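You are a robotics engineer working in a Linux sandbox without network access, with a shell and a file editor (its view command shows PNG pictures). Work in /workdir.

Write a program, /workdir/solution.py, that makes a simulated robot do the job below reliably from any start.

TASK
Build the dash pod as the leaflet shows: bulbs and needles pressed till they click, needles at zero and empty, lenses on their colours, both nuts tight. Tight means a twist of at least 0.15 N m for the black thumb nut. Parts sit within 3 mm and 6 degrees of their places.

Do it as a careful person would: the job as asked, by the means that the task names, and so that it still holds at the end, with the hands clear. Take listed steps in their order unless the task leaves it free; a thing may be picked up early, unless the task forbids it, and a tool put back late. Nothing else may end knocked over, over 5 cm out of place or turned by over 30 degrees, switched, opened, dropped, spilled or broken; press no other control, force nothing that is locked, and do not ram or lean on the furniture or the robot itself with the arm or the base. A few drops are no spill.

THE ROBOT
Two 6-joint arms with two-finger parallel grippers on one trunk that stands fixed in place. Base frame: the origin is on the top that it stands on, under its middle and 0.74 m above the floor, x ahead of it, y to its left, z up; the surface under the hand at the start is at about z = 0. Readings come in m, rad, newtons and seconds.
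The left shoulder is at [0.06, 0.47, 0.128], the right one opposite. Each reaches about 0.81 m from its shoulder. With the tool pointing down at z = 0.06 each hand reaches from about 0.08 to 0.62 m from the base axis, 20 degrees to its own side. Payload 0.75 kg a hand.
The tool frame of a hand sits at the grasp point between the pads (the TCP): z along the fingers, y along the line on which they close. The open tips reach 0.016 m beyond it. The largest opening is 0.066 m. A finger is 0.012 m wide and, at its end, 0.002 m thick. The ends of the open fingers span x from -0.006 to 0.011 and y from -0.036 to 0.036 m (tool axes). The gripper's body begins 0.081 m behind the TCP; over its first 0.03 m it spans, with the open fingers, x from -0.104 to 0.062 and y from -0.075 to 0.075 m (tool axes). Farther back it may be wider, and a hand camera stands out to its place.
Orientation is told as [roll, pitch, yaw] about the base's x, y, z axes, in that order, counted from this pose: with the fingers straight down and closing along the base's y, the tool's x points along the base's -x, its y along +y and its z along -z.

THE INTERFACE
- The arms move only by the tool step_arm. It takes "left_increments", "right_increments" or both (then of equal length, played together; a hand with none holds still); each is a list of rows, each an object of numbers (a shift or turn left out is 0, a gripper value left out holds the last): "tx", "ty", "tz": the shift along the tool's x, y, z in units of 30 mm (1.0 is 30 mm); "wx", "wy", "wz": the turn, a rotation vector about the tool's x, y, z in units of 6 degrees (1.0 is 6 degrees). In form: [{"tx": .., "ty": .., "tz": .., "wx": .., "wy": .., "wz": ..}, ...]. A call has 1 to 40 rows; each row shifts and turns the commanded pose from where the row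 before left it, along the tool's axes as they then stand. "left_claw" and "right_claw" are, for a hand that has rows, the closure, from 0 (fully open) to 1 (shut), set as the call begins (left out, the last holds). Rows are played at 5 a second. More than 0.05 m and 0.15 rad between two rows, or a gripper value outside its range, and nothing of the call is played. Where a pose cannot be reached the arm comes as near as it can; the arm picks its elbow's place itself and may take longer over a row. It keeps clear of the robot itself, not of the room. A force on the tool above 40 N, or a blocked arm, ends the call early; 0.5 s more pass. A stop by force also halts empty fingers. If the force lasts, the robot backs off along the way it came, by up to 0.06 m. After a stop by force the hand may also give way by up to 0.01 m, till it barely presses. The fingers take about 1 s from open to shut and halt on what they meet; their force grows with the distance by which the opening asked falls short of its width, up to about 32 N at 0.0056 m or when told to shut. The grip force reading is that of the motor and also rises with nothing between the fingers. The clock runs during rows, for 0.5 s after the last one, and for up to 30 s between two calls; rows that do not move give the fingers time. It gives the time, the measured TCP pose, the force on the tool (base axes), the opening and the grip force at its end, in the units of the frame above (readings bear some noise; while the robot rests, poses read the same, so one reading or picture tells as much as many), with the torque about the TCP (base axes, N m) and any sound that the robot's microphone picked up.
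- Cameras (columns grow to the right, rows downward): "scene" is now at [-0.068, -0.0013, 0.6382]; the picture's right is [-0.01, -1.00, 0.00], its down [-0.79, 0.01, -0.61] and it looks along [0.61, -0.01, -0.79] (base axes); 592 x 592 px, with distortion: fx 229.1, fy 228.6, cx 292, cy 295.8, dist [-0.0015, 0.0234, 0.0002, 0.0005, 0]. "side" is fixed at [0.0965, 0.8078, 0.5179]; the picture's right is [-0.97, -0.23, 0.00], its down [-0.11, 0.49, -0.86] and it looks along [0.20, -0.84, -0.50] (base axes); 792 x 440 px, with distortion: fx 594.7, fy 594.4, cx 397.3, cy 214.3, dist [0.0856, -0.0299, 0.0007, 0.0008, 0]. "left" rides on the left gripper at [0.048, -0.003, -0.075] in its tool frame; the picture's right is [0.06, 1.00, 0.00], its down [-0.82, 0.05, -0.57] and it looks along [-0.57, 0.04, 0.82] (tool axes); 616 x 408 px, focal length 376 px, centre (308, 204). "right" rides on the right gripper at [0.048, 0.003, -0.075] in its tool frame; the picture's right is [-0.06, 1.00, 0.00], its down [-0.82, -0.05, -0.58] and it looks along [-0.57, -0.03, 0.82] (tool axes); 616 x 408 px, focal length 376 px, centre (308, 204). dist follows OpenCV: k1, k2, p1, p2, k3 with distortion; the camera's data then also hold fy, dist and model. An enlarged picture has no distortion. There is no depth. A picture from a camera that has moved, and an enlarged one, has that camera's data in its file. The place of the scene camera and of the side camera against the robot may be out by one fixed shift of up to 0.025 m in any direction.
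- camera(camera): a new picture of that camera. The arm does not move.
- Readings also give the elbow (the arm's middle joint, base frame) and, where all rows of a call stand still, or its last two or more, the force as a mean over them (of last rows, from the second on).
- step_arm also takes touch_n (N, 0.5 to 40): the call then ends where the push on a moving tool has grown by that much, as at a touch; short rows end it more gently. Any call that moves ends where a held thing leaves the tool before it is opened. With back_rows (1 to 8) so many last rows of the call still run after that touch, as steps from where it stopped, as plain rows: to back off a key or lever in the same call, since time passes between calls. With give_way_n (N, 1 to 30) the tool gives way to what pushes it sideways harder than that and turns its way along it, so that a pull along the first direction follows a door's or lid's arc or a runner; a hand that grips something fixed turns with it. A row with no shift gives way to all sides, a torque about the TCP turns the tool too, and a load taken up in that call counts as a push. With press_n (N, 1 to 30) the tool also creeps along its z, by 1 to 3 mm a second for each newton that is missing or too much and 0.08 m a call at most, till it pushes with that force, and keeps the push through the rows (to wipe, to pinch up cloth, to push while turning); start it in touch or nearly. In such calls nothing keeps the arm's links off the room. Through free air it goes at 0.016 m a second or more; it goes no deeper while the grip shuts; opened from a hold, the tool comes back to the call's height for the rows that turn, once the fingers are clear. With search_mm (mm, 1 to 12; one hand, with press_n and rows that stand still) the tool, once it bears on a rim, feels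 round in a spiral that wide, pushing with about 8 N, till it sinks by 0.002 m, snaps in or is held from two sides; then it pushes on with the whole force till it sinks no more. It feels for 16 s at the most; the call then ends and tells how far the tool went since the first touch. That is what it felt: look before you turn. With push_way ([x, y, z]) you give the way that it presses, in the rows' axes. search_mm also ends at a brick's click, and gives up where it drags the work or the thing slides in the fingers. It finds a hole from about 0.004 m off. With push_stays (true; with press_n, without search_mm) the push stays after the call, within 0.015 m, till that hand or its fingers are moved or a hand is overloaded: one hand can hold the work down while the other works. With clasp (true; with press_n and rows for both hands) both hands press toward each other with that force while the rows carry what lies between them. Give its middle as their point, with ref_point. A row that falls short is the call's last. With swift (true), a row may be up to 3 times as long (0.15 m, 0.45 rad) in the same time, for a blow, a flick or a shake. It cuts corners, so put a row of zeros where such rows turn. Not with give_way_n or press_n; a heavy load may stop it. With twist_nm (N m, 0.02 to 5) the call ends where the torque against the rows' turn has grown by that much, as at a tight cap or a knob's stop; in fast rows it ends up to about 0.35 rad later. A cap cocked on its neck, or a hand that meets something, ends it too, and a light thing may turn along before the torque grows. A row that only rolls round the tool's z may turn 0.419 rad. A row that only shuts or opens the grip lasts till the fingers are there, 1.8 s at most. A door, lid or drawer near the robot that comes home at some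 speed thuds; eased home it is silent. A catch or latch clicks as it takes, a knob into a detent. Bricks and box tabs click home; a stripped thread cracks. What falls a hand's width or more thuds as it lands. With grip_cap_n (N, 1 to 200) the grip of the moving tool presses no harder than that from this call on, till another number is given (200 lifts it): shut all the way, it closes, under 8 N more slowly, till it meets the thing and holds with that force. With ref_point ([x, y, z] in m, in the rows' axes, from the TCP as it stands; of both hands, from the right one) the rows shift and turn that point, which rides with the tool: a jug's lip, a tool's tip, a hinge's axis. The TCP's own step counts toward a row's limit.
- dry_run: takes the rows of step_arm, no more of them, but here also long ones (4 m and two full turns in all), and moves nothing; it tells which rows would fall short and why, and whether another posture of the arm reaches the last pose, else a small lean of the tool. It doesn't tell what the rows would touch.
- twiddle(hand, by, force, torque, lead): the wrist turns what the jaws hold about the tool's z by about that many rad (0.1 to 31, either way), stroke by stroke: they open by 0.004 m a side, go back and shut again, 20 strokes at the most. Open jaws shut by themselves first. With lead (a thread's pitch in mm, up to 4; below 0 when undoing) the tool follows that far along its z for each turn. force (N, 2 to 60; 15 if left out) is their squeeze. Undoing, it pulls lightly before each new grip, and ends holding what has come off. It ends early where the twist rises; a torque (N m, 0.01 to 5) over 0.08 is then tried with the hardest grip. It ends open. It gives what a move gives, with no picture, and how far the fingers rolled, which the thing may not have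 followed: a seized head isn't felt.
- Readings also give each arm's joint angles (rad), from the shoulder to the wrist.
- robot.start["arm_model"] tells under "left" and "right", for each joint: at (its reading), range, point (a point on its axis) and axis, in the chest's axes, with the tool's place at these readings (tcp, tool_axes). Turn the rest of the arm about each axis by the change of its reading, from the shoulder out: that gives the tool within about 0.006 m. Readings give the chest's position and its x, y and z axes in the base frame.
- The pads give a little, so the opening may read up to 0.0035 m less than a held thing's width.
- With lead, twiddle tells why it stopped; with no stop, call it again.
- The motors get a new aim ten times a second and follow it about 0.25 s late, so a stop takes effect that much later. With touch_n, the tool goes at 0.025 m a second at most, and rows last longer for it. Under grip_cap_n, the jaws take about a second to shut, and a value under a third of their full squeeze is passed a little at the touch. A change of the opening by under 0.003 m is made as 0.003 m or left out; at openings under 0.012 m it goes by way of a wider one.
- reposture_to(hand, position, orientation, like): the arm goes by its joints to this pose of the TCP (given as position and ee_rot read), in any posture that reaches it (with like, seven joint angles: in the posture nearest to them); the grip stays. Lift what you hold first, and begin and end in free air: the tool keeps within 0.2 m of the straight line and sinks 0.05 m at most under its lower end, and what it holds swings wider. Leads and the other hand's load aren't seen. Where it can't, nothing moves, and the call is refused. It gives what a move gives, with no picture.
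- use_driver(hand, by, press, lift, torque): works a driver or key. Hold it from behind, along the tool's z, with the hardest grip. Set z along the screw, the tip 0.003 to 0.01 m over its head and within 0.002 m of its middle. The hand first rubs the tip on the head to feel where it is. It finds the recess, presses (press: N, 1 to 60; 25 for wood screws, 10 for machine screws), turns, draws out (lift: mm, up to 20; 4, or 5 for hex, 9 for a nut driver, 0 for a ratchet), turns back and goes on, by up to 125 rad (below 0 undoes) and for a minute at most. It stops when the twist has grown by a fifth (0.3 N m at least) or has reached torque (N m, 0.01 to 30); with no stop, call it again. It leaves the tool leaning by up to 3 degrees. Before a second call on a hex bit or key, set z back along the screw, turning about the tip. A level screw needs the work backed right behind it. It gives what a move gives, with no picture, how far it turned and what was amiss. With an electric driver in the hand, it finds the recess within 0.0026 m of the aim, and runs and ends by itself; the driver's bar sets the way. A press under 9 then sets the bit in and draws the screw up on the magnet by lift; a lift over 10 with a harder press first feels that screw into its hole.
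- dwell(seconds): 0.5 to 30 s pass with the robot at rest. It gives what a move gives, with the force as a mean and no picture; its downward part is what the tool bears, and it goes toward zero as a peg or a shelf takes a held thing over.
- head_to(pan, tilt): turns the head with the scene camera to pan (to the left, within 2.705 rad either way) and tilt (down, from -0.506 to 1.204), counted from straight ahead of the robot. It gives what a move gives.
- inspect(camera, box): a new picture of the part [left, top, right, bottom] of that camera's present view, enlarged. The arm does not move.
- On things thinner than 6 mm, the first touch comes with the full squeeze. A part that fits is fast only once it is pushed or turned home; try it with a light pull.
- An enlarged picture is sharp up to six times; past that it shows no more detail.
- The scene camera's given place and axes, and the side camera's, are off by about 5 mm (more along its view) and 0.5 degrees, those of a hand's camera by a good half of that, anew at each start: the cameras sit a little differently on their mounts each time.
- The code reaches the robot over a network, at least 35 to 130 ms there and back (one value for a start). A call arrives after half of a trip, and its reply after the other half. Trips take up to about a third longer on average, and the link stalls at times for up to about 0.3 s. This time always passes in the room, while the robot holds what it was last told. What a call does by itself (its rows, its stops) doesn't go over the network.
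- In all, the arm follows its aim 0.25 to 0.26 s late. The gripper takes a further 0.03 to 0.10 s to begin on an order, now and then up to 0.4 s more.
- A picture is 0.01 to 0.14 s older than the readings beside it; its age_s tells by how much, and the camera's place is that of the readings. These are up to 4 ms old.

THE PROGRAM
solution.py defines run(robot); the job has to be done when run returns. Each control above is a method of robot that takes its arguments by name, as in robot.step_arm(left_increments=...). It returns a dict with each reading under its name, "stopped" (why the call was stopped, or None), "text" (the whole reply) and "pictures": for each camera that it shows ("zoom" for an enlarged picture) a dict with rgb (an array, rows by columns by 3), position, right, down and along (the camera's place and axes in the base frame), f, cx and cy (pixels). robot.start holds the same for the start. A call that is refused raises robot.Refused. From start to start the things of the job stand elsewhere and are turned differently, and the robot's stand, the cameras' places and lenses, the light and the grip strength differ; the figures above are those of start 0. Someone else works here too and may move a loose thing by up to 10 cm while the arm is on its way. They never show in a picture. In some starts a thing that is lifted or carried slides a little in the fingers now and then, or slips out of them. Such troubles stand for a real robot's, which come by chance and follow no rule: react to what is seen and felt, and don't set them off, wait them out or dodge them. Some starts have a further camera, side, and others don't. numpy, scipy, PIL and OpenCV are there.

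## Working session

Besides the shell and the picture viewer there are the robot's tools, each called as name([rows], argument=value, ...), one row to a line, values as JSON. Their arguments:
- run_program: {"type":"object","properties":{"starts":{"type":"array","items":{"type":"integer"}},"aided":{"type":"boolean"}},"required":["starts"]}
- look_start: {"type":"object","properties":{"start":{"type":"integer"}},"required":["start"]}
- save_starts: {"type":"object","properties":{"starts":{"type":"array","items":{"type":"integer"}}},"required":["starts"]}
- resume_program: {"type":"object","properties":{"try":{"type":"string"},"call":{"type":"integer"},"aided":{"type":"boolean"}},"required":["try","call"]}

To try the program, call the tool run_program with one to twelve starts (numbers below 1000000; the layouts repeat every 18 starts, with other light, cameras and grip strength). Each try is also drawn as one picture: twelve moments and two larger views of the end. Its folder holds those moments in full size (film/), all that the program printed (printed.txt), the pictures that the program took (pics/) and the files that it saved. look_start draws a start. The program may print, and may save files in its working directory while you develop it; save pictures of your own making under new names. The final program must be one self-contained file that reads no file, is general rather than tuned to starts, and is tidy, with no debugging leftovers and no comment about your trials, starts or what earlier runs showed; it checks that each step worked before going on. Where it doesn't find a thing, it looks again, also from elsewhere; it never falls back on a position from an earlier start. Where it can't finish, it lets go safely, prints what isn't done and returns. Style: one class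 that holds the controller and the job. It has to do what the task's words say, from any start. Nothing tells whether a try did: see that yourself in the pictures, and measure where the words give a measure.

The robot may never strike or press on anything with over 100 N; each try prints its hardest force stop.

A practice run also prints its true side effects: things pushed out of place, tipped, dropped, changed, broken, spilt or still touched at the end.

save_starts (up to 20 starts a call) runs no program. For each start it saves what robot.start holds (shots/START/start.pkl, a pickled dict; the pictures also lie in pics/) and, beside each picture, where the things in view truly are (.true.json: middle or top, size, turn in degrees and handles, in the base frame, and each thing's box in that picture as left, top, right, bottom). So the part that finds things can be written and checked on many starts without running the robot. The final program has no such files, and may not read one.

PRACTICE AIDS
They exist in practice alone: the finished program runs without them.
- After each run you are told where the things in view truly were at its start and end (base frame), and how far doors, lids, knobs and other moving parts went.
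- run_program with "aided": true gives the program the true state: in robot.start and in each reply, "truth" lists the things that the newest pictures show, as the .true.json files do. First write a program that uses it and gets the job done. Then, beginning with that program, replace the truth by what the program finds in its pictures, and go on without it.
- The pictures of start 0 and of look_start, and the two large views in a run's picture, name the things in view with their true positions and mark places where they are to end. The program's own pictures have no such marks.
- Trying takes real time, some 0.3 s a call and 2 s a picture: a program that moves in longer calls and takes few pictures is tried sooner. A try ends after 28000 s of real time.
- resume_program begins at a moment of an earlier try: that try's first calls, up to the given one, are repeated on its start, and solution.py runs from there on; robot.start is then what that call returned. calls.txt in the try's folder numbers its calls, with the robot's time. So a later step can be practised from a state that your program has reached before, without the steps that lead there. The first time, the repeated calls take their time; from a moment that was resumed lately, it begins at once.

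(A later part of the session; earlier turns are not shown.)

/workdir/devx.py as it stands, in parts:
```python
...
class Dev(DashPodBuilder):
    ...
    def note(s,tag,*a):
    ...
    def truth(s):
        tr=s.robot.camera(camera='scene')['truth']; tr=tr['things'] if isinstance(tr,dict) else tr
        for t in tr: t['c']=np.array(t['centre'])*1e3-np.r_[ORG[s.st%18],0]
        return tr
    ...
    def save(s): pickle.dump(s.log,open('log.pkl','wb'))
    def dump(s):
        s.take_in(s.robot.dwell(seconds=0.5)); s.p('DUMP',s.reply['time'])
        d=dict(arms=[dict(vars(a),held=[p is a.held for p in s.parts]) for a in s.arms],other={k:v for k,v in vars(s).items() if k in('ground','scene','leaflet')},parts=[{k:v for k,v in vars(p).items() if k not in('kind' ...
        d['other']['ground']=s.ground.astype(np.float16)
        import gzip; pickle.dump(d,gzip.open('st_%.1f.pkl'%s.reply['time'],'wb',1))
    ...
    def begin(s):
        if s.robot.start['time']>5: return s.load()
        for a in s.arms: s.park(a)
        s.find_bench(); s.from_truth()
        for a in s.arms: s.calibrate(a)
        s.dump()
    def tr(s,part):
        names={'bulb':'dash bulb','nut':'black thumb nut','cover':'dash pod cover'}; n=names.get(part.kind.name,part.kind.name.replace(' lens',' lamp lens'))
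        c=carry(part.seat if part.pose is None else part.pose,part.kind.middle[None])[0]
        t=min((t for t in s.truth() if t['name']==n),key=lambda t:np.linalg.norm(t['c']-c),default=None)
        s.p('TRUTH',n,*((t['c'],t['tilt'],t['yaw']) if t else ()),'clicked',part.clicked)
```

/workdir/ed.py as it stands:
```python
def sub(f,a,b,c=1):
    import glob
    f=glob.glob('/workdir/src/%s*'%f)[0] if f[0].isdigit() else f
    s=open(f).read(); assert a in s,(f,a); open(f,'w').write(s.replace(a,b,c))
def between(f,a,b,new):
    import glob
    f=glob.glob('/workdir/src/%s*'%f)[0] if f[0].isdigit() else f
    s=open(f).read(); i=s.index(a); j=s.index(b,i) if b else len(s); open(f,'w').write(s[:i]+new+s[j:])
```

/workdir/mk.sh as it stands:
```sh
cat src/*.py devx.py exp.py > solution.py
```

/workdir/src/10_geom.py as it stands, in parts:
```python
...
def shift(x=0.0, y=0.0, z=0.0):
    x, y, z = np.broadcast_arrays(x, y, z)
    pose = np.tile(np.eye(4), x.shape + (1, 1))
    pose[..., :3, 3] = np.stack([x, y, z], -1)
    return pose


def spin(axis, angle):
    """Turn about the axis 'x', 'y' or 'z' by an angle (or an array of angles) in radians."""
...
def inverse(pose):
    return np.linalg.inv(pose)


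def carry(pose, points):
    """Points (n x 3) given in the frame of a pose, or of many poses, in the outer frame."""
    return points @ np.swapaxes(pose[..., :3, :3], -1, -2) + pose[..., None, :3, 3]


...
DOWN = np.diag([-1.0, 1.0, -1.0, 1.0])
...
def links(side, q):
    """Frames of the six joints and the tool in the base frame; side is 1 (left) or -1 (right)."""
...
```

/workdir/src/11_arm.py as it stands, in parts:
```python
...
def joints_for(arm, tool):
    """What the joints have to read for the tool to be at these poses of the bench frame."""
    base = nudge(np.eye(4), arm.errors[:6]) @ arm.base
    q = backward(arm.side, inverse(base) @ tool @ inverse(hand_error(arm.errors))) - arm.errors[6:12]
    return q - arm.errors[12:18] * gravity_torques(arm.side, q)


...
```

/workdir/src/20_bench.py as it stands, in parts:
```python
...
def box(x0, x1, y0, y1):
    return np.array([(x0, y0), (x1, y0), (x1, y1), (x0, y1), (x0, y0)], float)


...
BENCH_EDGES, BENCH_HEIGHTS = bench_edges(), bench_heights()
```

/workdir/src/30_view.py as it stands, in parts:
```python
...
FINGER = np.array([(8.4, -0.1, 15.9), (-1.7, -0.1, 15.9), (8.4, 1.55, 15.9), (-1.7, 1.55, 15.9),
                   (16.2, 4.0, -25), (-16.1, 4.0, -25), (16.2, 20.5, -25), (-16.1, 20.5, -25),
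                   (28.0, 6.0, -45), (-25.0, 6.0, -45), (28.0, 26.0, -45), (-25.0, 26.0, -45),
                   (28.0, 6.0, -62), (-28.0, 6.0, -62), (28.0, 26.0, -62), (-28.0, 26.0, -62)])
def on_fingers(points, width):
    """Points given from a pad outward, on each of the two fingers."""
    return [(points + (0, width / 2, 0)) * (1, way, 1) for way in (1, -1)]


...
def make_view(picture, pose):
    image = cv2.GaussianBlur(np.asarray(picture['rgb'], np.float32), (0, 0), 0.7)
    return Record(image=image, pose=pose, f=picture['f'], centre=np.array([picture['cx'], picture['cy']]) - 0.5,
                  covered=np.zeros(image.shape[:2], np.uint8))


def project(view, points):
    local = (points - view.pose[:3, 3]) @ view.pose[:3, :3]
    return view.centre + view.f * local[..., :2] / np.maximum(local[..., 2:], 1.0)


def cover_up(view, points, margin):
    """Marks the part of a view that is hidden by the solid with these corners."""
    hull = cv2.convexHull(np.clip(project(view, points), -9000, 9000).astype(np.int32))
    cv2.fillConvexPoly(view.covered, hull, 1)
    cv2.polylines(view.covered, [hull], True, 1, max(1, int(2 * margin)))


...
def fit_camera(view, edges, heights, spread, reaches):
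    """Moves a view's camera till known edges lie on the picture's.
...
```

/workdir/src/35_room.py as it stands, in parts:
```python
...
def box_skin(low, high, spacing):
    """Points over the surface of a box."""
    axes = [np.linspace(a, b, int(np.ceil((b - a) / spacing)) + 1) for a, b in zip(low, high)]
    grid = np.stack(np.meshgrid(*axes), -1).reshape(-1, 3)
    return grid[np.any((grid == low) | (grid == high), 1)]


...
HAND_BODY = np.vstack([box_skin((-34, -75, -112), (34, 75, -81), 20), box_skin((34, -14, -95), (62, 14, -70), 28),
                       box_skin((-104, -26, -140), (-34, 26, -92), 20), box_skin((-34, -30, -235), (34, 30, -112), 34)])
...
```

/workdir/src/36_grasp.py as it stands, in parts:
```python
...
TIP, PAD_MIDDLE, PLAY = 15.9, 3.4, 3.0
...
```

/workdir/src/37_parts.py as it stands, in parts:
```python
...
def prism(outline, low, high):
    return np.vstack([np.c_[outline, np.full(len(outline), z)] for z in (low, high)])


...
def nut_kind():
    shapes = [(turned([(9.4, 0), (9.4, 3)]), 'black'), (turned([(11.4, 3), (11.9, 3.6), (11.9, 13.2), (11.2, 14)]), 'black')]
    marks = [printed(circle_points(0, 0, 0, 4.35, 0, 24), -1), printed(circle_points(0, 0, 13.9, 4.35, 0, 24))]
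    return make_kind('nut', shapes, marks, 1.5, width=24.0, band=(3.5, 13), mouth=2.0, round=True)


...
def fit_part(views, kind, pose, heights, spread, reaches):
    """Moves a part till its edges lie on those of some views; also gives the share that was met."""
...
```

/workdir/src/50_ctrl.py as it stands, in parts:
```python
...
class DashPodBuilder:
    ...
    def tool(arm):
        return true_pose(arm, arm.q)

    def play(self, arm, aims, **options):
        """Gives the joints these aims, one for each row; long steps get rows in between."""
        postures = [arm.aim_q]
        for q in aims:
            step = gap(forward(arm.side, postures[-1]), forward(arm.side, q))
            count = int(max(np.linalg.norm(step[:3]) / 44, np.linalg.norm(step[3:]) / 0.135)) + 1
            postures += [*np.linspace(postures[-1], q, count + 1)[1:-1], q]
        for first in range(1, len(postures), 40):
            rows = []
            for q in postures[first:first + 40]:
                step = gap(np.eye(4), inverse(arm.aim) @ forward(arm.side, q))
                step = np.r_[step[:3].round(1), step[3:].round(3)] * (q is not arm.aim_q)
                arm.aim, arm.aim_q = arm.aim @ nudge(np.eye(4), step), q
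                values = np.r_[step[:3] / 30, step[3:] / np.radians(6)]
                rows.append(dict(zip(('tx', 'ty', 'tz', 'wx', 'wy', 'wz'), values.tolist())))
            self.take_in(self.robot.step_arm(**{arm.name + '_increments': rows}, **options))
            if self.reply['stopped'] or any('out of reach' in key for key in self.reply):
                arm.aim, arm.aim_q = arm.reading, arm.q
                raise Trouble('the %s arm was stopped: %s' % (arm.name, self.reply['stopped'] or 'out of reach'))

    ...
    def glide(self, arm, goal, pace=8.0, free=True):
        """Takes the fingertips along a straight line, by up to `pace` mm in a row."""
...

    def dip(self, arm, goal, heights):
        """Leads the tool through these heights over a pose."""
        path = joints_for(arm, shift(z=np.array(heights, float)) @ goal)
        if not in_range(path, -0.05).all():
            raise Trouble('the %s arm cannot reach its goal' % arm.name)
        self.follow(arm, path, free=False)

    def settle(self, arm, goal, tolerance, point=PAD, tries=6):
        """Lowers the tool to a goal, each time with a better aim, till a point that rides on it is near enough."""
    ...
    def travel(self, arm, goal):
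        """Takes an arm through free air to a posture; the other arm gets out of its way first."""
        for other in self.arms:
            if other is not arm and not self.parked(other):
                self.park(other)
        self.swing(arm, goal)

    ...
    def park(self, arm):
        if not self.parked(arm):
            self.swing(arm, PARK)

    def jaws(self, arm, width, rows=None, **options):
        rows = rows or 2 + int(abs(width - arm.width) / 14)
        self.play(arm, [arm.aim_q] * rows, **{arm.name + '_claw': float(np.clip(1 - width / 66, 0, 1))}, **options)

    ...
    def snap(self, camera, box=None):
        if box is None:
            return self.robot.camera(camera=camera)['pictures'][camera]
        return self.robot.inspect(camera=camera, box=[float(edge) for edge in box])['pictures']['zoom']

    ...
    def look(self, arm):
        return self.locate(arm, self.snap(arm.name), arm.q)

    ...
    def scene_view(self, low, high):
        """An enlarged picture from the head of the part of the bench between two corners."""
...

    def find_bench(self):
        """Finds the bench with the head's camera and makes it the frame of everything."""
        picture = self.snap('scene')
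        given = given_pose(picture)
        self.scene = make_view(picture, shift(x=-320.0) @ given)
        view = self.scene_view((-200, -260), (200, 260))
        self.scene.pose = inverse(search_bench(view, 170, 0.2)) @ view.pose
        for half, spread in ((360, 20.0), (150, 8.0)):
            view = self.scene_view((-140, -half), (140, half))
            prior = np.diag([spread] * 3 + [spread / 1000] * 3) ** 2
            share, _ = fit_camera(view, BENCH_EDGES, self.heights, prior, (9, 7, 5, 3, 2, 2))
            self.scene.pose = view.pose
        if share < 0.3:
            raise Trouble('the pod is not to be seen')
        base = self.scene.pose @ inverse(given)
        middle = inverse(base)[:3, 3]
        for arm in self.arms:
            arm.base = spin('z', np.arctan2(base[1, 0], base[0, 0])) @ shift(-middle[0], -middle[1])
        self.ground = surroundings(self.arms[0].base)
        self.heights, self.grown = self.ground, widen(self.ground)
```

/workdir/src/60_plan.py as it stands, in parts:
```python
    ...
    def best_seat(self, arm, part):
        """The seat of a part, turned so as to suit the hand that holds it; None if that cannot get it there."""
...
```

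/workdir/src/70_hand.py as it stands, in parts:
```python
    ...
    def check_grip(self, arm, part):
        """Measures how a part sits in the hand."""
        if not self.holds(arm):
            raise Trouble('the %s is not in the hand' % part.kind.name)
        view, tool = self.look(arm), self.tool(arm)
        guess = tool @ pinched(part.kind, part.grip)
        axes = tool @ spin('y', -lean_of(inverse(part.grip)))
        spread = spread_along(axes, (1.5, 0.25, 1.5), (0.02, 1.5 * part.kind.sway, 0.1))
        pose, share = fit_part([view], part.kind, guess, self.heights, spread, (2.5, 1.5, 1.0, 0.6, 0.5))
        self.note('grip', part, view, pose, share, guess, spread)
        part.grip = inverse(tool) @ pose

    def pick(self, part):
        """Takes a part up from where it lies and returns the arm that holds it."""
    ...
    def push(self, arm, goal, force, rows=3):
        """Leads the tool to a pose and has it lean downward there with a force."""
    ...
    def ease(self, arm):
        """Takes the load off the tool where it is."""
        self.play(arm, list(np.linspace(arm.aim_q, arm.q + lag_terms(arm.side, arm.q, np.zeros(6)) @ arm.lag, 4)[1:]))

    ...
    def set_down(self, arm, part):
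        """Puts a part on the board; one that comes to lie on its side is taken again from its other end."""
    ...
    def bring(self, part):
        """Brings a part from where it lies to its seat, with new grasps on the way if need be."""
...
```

resume_program(try="017_start7", call=57, aided=true)

```text
start 7: the program ran to its end; ended at 497 s after 96 calls; force stops 0; side effects: none; picture: runs/023_start7/film.png
truly, at the start (base frame, m): green lamp lens middle [0.424, 0.26, 0.027], turned -6.0 degrees; blue lamp lens middle [0.315, 0.15, 0.027], turned -90.0 degrees; red lamp lens middle [0.417, 0.334, 0.027], turned -154.0 degrees; orange lamp lens middle [0.314, 0.231, 0.027], turned 79.0 degrees; speedometer middle [0.41, 0.183, 0.027], turned -90.0 degrees; fuel gauge middle [0.292, 0.337, 0.027], turned -98.0 degrees; dash pod cover middle [0.411, -0.248, 0.034], turned -90.0 degrees; dash bulb middle [0.25, 0.295, 0.025], turned -90.0 degrees; dash bulb middle [0.25, 0.255, 0.025], turned -90.0 degrees; dash bulb middle [0.25, 0.215, 0.025], turned -90.0 degrees; dash bulb middle [0.227, 0.161, 0.018], turned 8.0 degrees; dash bulb middle [0.25, 0.135, 0.025], turned -90.0 degrees; long needle middle [0.251, -0.147, 0.017], turned -171.0 degrees; short needle middle [0.288, -0.247, 0.017], turned 139.0 degrees; black thumb nut middle [0.191, -0.266, 0.012], turned 88.0 degrees; black thumb nut middle [0.321, -0.339, 0.019], turned -111.0 degrees
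truly, at the end (base frame, m): green lamp lens middle [0.435, 0.251, 0.027], turned -6.0 degrees; blue lamp lens middle [0.325, 0.142, 0.027], turned -91.0 degrees; red lamp lens middle [0.429, 0.325, 0.027], turned -155.0 degrees; orange lamp lens middle [0.325, 0.223, 0.027], turned 78.0 degrees; speedometer middle [0.421, 0.174, 0.027], turned -91.0 degrees; fuel gauge middle [0.304, 0.329, 0.027], turned -98.0 degrees; dash pod cover middle [0.37, -0.017, 0.06], turned -91.0 degrees; dash bulb middle [0.262, 0.288, 0.025], turned -91.0 degrees; dash bulb middle [0.261, 0.248, 0.025], turned -91.0 degrees; dash bulb middle [0.261, 0.208, 0.025], turned -91.0 degrees; dash bulb middle [0.235, 0.156, 0.018], turned 137.0 degrees; dash bulb middle [0.26, 0.128, 0.025], turned -91.0 degrees; long needle middle [0.258, -0.155, 0.017], turned -171.0 degrees; short needle middle [0.295, -0.255, 0.017], turned 138.0 degrees; black thumb nut middle [0.191, -0.266, 0.012], turned 88.0 degrees; black thumb nut middle [0.386, 0.078, 0.077], turned 159.0 degrees
time: 301.9
left_position: [0.3753, 0.0877, 0.0991]
left_ee_rot: [0.035, -0.091, 2.857]
left_ft_force: [-0.6, -0.6, 0.4]
left_mean force: [-0.17, 0.5, 0.13]
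left_ft_torque: [0.04, 0.08, 0.01]
left_width: 0.0348
left_grip_force: 0.0
left_joint angles: [0.85, 0.567, 0.0, 1.176, 0.077, 1.457, -2.587]
left_elbow: [0.1989, 0.311, 0.3491]
right_position: [0.2115, -0.5627, 0.1993]
right_ee_rot: [0.021, -0.129, -0.555]
right_ft_force: [0.3, -0.3, 2.7]
right_mean force: [0.25, -0.32, 2.53]
right_ft_torque: [-0.01, -0.02, 0.01]
right_width: 0.0303
right_grip_force: 0.0
right_joint angles: [-0.576, -0.702, 0.0, 2.265, 0.024, 1.449, -0.026]
right_elbow: [-0.0641, -0.3888, 0.3961]
chest position: [-0.0, 0.0001, 0.1281]
chest axes: [[1.0, 0.0, 0.0], [0.0, 1.0, 0.0], [0.0, 0.0, 1.0]]
head pan, tilt: [-0.021, 0.855]
fingers rolled: 6.266
strokes: 7
time: 496.7
left_position: [0.3615, 0.0732, 0.0822]
left_ee_rot: [0.005, -0.074, -2.641]
left_ft_force: [1.9, -2.8, 0.6]
left_mean force: [2.54, -3.09, 1.31]
left_ft_torque: [-0.24, -0.13, 0.04]
left_width: 0.0
left_grip_force: 0.1
left_joint angles: [0.892, 0.553, 0.0, 1.255, 0.075, 1.342, -1.766]
left_elbow: [0.1909, 0.308, 0.3521]
right_position: [0.2115, -0.5626, 0.1992]
right_ee_rot: [0.021, -0.127, -0.555]
right_ft_force: [0.1, -1.5, 2.4]
right_mean force: [0.06, -0.2, 2.15]
right_ft_torque: [-0.01, -0.02, 0.0]
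right_width: 0.0303
right_grip_force: 0.1
right_joint angles: [-0.576, -0.7, 0.0, 2.265, 0.024, 1.449, -0.026]
right_elbow: [-0.0641, -0.3888, 0.3961]
chest position: [-0.0, 0.0001, 0.1281]
chest axes: [[1.0, 0.0, 0.0], [0.0, 1.0, 0.0], [0.0, 0.0, 1.0]]
head pan, tilt: [-0.021, 0.855]
fingers rolled: 0.0
strokes: 0
stopped: the jaws are shut, and hold nothing
```

```bash
cd /workdir && R=$(ls -d runs/* | tail -1); echo $R; grep -v "look \|refit" $R/log.txt | cut -c1-400 | tail -48; grep dwell $R/calls.txt | tail -3
```

```text
runs/023_start7
136 settle [-0.93  0.63  0.93] [0. 0. 0.] [1.2 0.6 2.2]
138 settle [-0.86  0.64  0.92] [-0.56  0.38  0.56] [3.8 2.4 3.8]
139 settle [ 1.23 -0.66 -1.39] [-1.07  0.76  1.11] [0.7 0.5 2.4]
141 peck [ -1.83  -1.78 -36.1   -0.41   0.36   0.09] [-0.33  0.37  0.28] [3.2 2.6 9.3]
143 grip #6 cover share 0.54 moved [-0.05 -0.1  -0.13  0.   -0.33 -0.5 ] at [ 0.32 -3.73 77.  ]
145 peck [ -2.64   0.84 -36.15  -0.38   0.32   0.2 ] [-1.33 -0.63  0.28] [ 6.2  5.4 10.1]
147 grip #7 cover share 0.55 moved [-0.05 -0.09 -0.07  0.   -0.37 -0.42] at [-0.08 -3.55 77.38]
149 peck [ -0.39  -0.28 -36.39  -0.22   0.14   0.31] [-2.33 -0.13  0.28] [ 4.2  2.9 10.1]
150 grip #8 cover share 0.69 moved [ 0.11 -0.08  0.33 -0.01  0.31  0.09] at [-1.76 -4.26 79.07]
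153 peck [  0.09   3.51 -30.02   0.26  -0.07  -0.  ] [-2.56 -0.3   0.28] [ 0.2 -0.9  2.2]
158 pushed 3 [ 0.37 -3.85  2.27 -0.4   0.4  -0.2 ] w 5.4 F [-1.8 -3.5 12.4]
163 TRUTH dash pod cover [11.  0. 60.] 0 -90.0 clicked False
163 grasp nut right lean 10 cost 21.3
173 settle [-0.19 -0.82 -1.12] [0. 0. 0.] [0.2 1.1 2.5]
175 settle [ 0.94 -0.84 -0.28] [-0.12 -0.49 -0.67] [ 1.2 -0.2  4.2]
177 closed [-1.91  1.88  0.49  0.55 -0.25 -0.05] w 22.5 F [-1.93 -0.08  6.16]
179 grip #12 nut share 0.57 moved [ 0.09 -0.05  0.58  1.37 -2.2   0.49] at [ -30.28 -326.3    44.06]
179 station [-99.27  19.79  12.32] [-0.    0.01  1.  ] False
197 grasp nut left lean 0 cost 2.6
219 settle [-1.73 -1.51  0.13] [0. 0. 0.] [-0.3  1.3  2.2]
221 settle [ 0.32  0.2  -0.17] [-1.04 -0.9   0.08] [ 0.7 -2.1  3.6]
223 closed [-0.86 -0.43 -0.32  0.04 -0.02  0.19] w 22.2 F [-0.62  1.23  2.96]
225 grip #15 nut share 0.59 moved [ 0.26 -0.17 -0.29 -0.31 -0.2  -0.02] at [-96.46  18.54  39.67]
231 grip #16 nut share 0.56 moved [-0.04  0.03  0.04 -0.19 -2.27 -0.2 ] at [25.34 93.17 96.45]
233 grip #17 nut share 0.56 moved [ 0.16  0.02  0.18 -0.26 -0.37 -0.05] at [24.58 95.65 80.63]
235 settle [-0.67  0.5  -1.62] [0. 0. 0.] [ 0.8 -1.7  2.6]
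237 settle [ 0.36  0.18 -1.41] [-0.4   0.3  -0.97] [ 1.7 -1.1  3.4]
238 pushed 3 [-0.29 -0.29 -0.11 -0.09 -0.   -0.19] w 22.2 F [-1.1 -0.8  5.7]
238 TRUTH black thumb nut [26. 96. 79.] 0 -74.0 clicked False
239 DUMP 239.1
302    REPLY {'fingers rolled': 6.266, 'strokes': 7}
302 TW [ -0.89   0.07   7.47   0.72   0.91 -18.33] [ 0.85  0.57  1.18  0.08  1.46 -2.59] 34.8 [-0.17  0.5   0.13] [0.04 0.08 0.01]
302 TRUTH black thumb nut [26. 96. 78.] 0 -69.0 clicked False
380    REPLY {'fingers rolled': 5.55, 'strokes': 5}
380 TW [ -5.72   2.37  -2.14   0.08   0.25 -26.  ] [ 0.86  0.54  1.25  0.07  1.4  -2.71] 65.69999999999999 [ 7.99 -8.74  1.04] [ 0.16  0.09 -0.01]
380 TRUTH black thumb nut [26. 97. 77.] 0 -25.0 clicked False
424    REPLY {'stopped': 'the arm has no room for the strokes', 'fingers rolled': 1.065, 'strokes': 4}
424 TW [ -3.65   3.45  -8.21  -0.29   0.15 -45.76] [ 0.86  0.55  1.26  0.07  1.38 -3.06] 22.5 [-2.1  3.   0.1] [-0.14  0.09  0.07]
424 TRUTH black thumb nut [25. 97. 77.] 0 -87.0 clicked False
492    REPLY {'stopped': 'the grip shut on nothing', 'fingers rolled': 0.785, 'strokes': 1}
492 TW [-13.21 -15.37  -9.22   0.35  -1.18  26.34] [ 0.89  0.55  1.26  0.08  1.34 -1.77] 0.0 [ 2.56 -3.    1.34] [-0.25 -0.12 -0.03]
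492 TRUTH black thumb nut [36. 88. 77.] 0 159.0 clicked False
494    REPLY {'stopped': 'the jaws are shut, and hold nothing'}
494 TW [-13.59 -15.33  -9.36   0.38  -1.2   26.35] [ 0.89  0.55  1.26  0.08  1.34 -1.77] 0.0 [ 2.59 -3.06  1.33] [-0.21 -0.13 -0.01]
494 TRUTH black thumb nut [36. 88. 77.] 0 159.0 clicked False
497    REPLY {'stopped': 'the jaws are shut, and hold nothing'}
497 TW [-13.59 -15.33  -9.36   0.38  -1.2   26.35] [ 0.89  0.55  1.26  0.08  1.34 -1.77] 0.0 [ 2.54 -3.09  1.31] [-0.24 -0.13  0.04]
497 TRUTH black thumb nut [36. 88. 77.] 0 159.0 clicked False
57 107.6 s dwell
135 239.1 s dwell
```

```bash
cd /workdir
python3 - <<'E'
from ed import *
sub('37',"mouth=2.0, round=True","mouth=2.0, round=True, sway=0.03")
sub('50',"""            count = int(max(np.linalg.norm(step[:3]) / 44, np.linalg.norm(step[3:]) / 0.135)) + 1""","""            only_roll = np.array_equal(q[:5], postures[-1][:5])
            count = int(max(np.linalg.norm(step[:3]) / 44, np.linalg.norm(step[3:]) / (0.4 if only_roll else 0.135))) + 1""")
sub('50',"    def dip(",'''    def roll(self, arm, angle, pace, **options):
        """Turns the hand about its own axis, clockwise as the arm sees it, by `pace` rad in a row."""
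        angles = np.linspace(0, -arm.side * angle, int(abs(angle) / pace) + 2)[1:]
        aims = [arm.aim_q + (0, 0, 0, 0, 0, turn) for turn in angles]
        self.play(arm, aims + aims[-1:], **options)

    def dip(''')
sub('70',"""        view, tool = self.look(arm), self.tool(arm)
""","""        views, tool = [self.look(arm)], self.tool(arm)
        if part.kind.name == 'cover':
            views.append(self.overview((tool @ part.grip)[:3, 3], 130))
""")
sub('70',"""        pose, share = fit_part([view], part.kind, guess, self.heights, spread, (2.5, 1.5, 1.0, 0.6, 0.5))
        self.note('grip', part, view,""","""        pose, share = fit_part(views, part.kind, guess, self.heights, spread, (4, 2.5, 1.5, 1.0, 0.6, 0.5))
        self.note('grip', part, views[-1],""")
sub('50',"    def find_bench(",'''    def overview(self, place, half):
        """An enlarged picture from the head round a place, with what the hands hide left out."""
        view = self.scene_view(place[:2] - half, place[:2] + half)
        for arm in self.arms:
            for points in (HAND_BODY, *on_fingers(FINGER, arm.width)):
                cover_up(view, carry(self.tool(arm), points), 3)
        return view

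    def find_bench(''')
E
cat > exp.py <<'E'
def run(robot):
    d=Dev(robot); d.begin()
    try:
      p=d.parts[13]; d.bring(p); d.tr(p); p.pose=p.seat
      for p in d.parts[14:]:
        for _ in range(4):
            arm=next((arm for arm in d.arms if arm.held is p), None) or d.pick(p)
            seat=d.best_seat(arm,p)
            if seat is not None: break
            d.set_down(arm,p)
        seats=p.seat@spin('z',np.radians(np.arange(0,360,3))); q=joints_for(arm,seats@inverse(p.grip)); seat=seats[np.abs(q[:,5]-2.8*arm.side).argmin()]
        G=lambda: seat@inverse(p.grip)
        d.travel(arm, joints_for(arm, shift(z=24) @ G())); d.check_grip(arm,p)
        d.glide(arm, shift(z=9) @ G(), 5); d.check_grip(arm,p)
        bias=d.settle(arm, shift(z=0)@G(), (0.6,0.6,3), p.grip, 8)
        d.push(arm, G(), 3); d.note('pushed',arm,p,seat,3); d.tr(p); d.p('grip',p.grip[:3])
        st=lambda tag: d.p(tag,(d.tool(arm)@p.grip)[:3,3],'lag5 %.0f'%((arm.aim_q-arm.q)[5]*1e3),'w %.1f'%arm.width,arm.force,arm.torque)
        d.roll(arm,5.6,0.2); st('first'); d.tr(p)
        T=d.tool(arm); d.push(arm,T,-4); st('pull'); d.ease(arm); st('ease')
        z=71.5
        for i in range(8):
            d.jaws(arm,33,rows=4); d.roll(arm,-5.6,0.39); st('back')
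            T=d.tool(arm); yaw=np.arctan2(-T[1,0],-T[0,0]); T=shift(*p.seat[:2,3],z+6.5)@spin('z',yaw)@DOWN@shift(-0.5,0,-TIP)
            d.look(arm); d.settle(arm,T,(1,1,1.2),tries=3)
            d.jaws(arm,0,rows=5); p.grip=inverse(d.tool(arm))@shift(*p.seat[:2,3],z); d.ease(arm); st('closed')
            if i<4: d.roll(arm,5.6,0.3); st('rolled'); d.tr(p)
            else:
                for k in range(14):
                    d.roll(arm,0.4,0.15); st('  step'); d.tr(p)
                    if abs(arm.torque[2])>0.15:
                        for k in range(6): d.roll(arm,0.1,0.15); st('  more'); d.tr(p)
                        break
                if abs(arm.torque[2])>0.15: break
            z=max(65.3,z-1.1)
        d.ease(arm); st('eased'); d.jaws(arm,33,rows=4); d.glide(arm,shift(z=30)@d.tool(arm)); d.tr(p)
        break
    finally: d.save()
E
sh mk.sh
```

```text
(no output)
```

resume_program(try="017_start7", call=57, aided=true)

```text
start 7: the program crashed; ended at 129 s after 14 calls; force stops 0; side effects: none; picture: runs/024_start7/film.png
truly, at the start (base frame, m): green lamp lens middle [0.424, 0.26, 0.027], turned -6.0 degrees; blue lamp lens middle [0.315, 0.15, 0.027], turned -90.0 degrees; red lamp lens middle [0.417, 0.334, 0.027], turned -154.0 degrees; orange lamp lens middle [0.314, 0.231, 0.027], turned 79.0 degrees; speedometer middle [0.41, 0.183, 0.027], turned -90.0 degrees; fuel gauge middle [0.292, 0.337, 0.027], turned -98.0 degrees; dash pod cover middle [0.411, -0.248, 0.034], turned -90.0 degrees; dash bulb middle [0.25, 0.295, 0.025], turned -90.0 degrees; dash bulb middle [0.25, 0.255, 0.025], turned -90.0 degrees; dash bulb middle [0.25, 0.215, 0.025], turned -90.0 degrees; dash bulb middle [0.227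, 0.161, 0.018], turned 8.0 degrees; dash bulb middle [0.25, 0.135, 0.025], turned -90.0 degrees; long needle middle [0.251, -0.147, 0.017], turned -171.0 degrees; short needle middle [0.288, -0.247, 0.017], turned 139.0 degrees; black thumb nut middle [0.191, -0.266, 0.012], turned 88.0 degrees; black thumb nut middle [0.321, -0.339, 0.019], turned -111.0 degrees
truly, at the end (base frame, m): green lamp lens middle [0.424, 0.26, 0.027], turned -6.0 degrees; blue lamp lens middle [0.315, 0.15, 0.027], turned -90.0 degrees; red lamp lens middle [0.417, 0.334, 0.027], turned -154.0 degrees; orange lamp lens middle [0.314, 0.231, 0.027], turned 79.0 degrees; speedometer middle [0.41, 0.183, 0.027], turned -90.0 degrees; fuel gauge middle [0.292, 0.337, 0.027], turned -98.0 degrees; dash pod cover middle [0.471, -0.202, 0.034], turned -89.0 degrees; dash bulb middle [0.25, 0.295, 0.025], turned -90.0 degrees; dash bulb middle [0.25, 0.255, 0.025], turned -90.0 degrees; dash bulb middle [0.25, 0.215, 0.025], turned -90.0 degrees; dash bulb middle [0.227, 0.161, 0.018], turned 8.0 degrees; dash bulb middle [0.25, 0.135, 0.025], turned -90.0 degrees; long needle middle [0.251, -0.147, 0.017], turned -171.0 degrees; short needle middle [0.288, -0.247, 0.017], turned 139.0 degrees; black thumb nut middle [0.191, -0.266, 0.012], turned 88.0 degrees; black thumb nut middle [0.321, -0.339, 0.019], turned -111.0 degrees
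Traceback (most recent call last):
  File "solution.py", line 1373, in run
    p=d.parts[13]; d.bring(p); d.tr(p); p.pose=p.seat
                   ~~~~~~~^^^
  File "solution.py", line 1292, in bring
    return self.insert(arm, part, seat)
           ~~~~~~~~~~~^^^^^^^^^^^^^^^^^
  File "solution.py", line 1245, in insert
    self.enter(arm, part, seat)
    ~~~~~~~~~~^^^^^^^^^^^^^^^^^
  File "solution.py", line 1223, in enter
    self.travel(arm, joints_for(arm, shift(z=kind.clear + 22) @ seat @ inverse(part.grip)))
    ~~~~~~~~~~~^^^^^^^^^^^^^^^^^^^^^^^^^^^^^^^^^^^^^^^^^^^^^^^^^^^^^^^^^^^^^^^^^^^^^^^^^^^^
  File "solution.py", line 886, in travel
    self.swing(arm, goal)
    ~~~~~~~~~~^^^^^^^^^^^
  File "solution.py", line 892, in swing
    self.follow(arm, path, rest=2)
    ~~~~~~~~~~~^^^^^^^^^^^^^^^^^^^
  File "solution.py", line 810, in follow
    self.play(arm, aims + aims[-1:] * rest)
    ~~~~~~~~~^^^^^^^^^^^^^^^^^^^^^^^^^^^^^^
  File "solution.py", line 797, in play
    raise Trouble('the %s arm was stopped: %s' % (arm.name, self.reply['stopped'] or 'out of reach'))
<run_path>.Trouble: the right arm was stopped: stopped in row 7 (right hand): the held thing left the tool; the commanded pose is now the measured one
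```

```bash
cd /workdir && R=$(ls -d runs/* | tail -1); echo $R; grep -v "look \|settle\|nut share" $R/log.txt | sed 's/black thumb nut//; s/clicked False//' | cut -c1-200 | awk '/TRUTH/{printf " %s\n",$0;next}{printf "\n%s",$0}' | grep -v '^$'
```

```text
runs/024_start7
108 LOAD /workdir/runs/017_start7/st_107.6.pkl
108 grasp cover right lean -20 cost 4.0
118 refit #1 cover share 0.55 moved [-0.08 -2.95 -0.51 -0.02  0.   -0.1 ] at [  49.86 -240.94   11.64]
121 refit #2 cover share 0.62 moved [-0.32 -0.04  0.14 -0.   -0.01  0.38] at [  49.54 -241.05   11.78]
124 closed [0.69 0.76 0.7  0.23 0.07 0.13] w 5.4 F [ 1.35 -0.14  3.28]
126 grip #3 cover share 0.57 moved [ 0.06  3.26  0.66 -0.04  1.22 -0.22] at [  49.92 -238.3    39.65]
129    REPLY {'stopped': 'stopped in row 7 (right hand): the held thing left the tool; the commanded pose is now the measured one', 'stopped in row 7 (right hand)': 'the held thing left the tool; the 
```

```bash
cd /workdir
cp exp.py exp_nut.py
python3 - <<'E'
from ed import *
between('50',"    def overview(","    def find_bench(",'''    def hide_arms(self, view):
        """Leaves out of a view from the head what the arms hide."""
        for arm in self.arms:
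            for points in (HAND_BODY, *on_fingers(FINGER, arm.width)):
                cover_up(view, carry(self.tool(arm), points), 3)
            joints = carry(arm.base, np.array([link[:3, 3] for link in links(arm.side, arm.q)]))
            for a, b in zip(joints[1:4], joints[2:5]):
                cover_up(view, np.vstack([end + box_skin((-40,) * 3, (40,) * 3, 80) for end in (a, b)]), 3)
        return view

    def overview(self, place, half):
        return self.hide_arms(self.scene_view(place[:2] - half, place[:2] + half))

    def panorama(self):
        """One sharp picture from the head of the whole work area, pieced together from enlarged ones."""
        zoom, tile, size = 5.5, 106, np.array(self.scene.covered.shape[::-1])
        pixels = project(self.scene, prism(box(-260, 240, -500, 500), 0, 40))
        low, high = np.clip(pixels.min(0), 0, size - tile), np.clip(pixels.max(0), tile, size)
        centre, shape = zoom * (self.scene.centre - low), tuple((zoom * (high - low)).astype(int).tolist())
        image = np.zeros((*shape[::-1], 3), np.uint8)
        lefts, tops = (np.linspace(a, b - tile, int(np.ceil((b - a - 4) / (tile - 4)))) for a, b in zip(low, high))
        for left in lefts:
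            for top in tops:
                picture = self.snap('scene', (left, top, left + tile, top + tile))
                scale = zoom * self.scene.f / picture['f']
                offset = centre - scale * (np.array([picture['cx'], picture['cy']]) - 0.5)
                cv2.warpAffine(np.asarray(picture['rgb'], np.uint8), np.c_[scale * np.eye(2), offset], shape, image,
                               borderMode=cv2.BORDER_TRANSPARENT)
        whole = {'rgb': image, 'f': zoom * self.scene.f, 'cx': centre[0] + 0.5, 'cy': centre[1] + 0.5}
        view = self.hide_arms(make_view(whole, self.scene.pose))
        prior = np.diag([4.0] * 3 + [0.004] * 3) ** 2
        fit_camera(view, BENCH_EDGES, self.heights, prior, (9, 5, 3, 2, 2))
        self.scene.pose = view.pose
        return view

''')
E
cat > exp.py <<'E'
def run(robot):
    d=Dev(robot)
    for a in d.arms: d.park(a)
    d.find_bench(); v=d.panorama(); t=d.truth()
    pickle.dump(dict(view=dict(vars(v),image=v.image.round().astype(np.uint8)),truth=t,base=d.arms[0].base),open('/workdir/pano/%d.pkl'%d.st,'wb'))
E
mkdir -p pano; sh mk.sh
```

```text
(no output)
```

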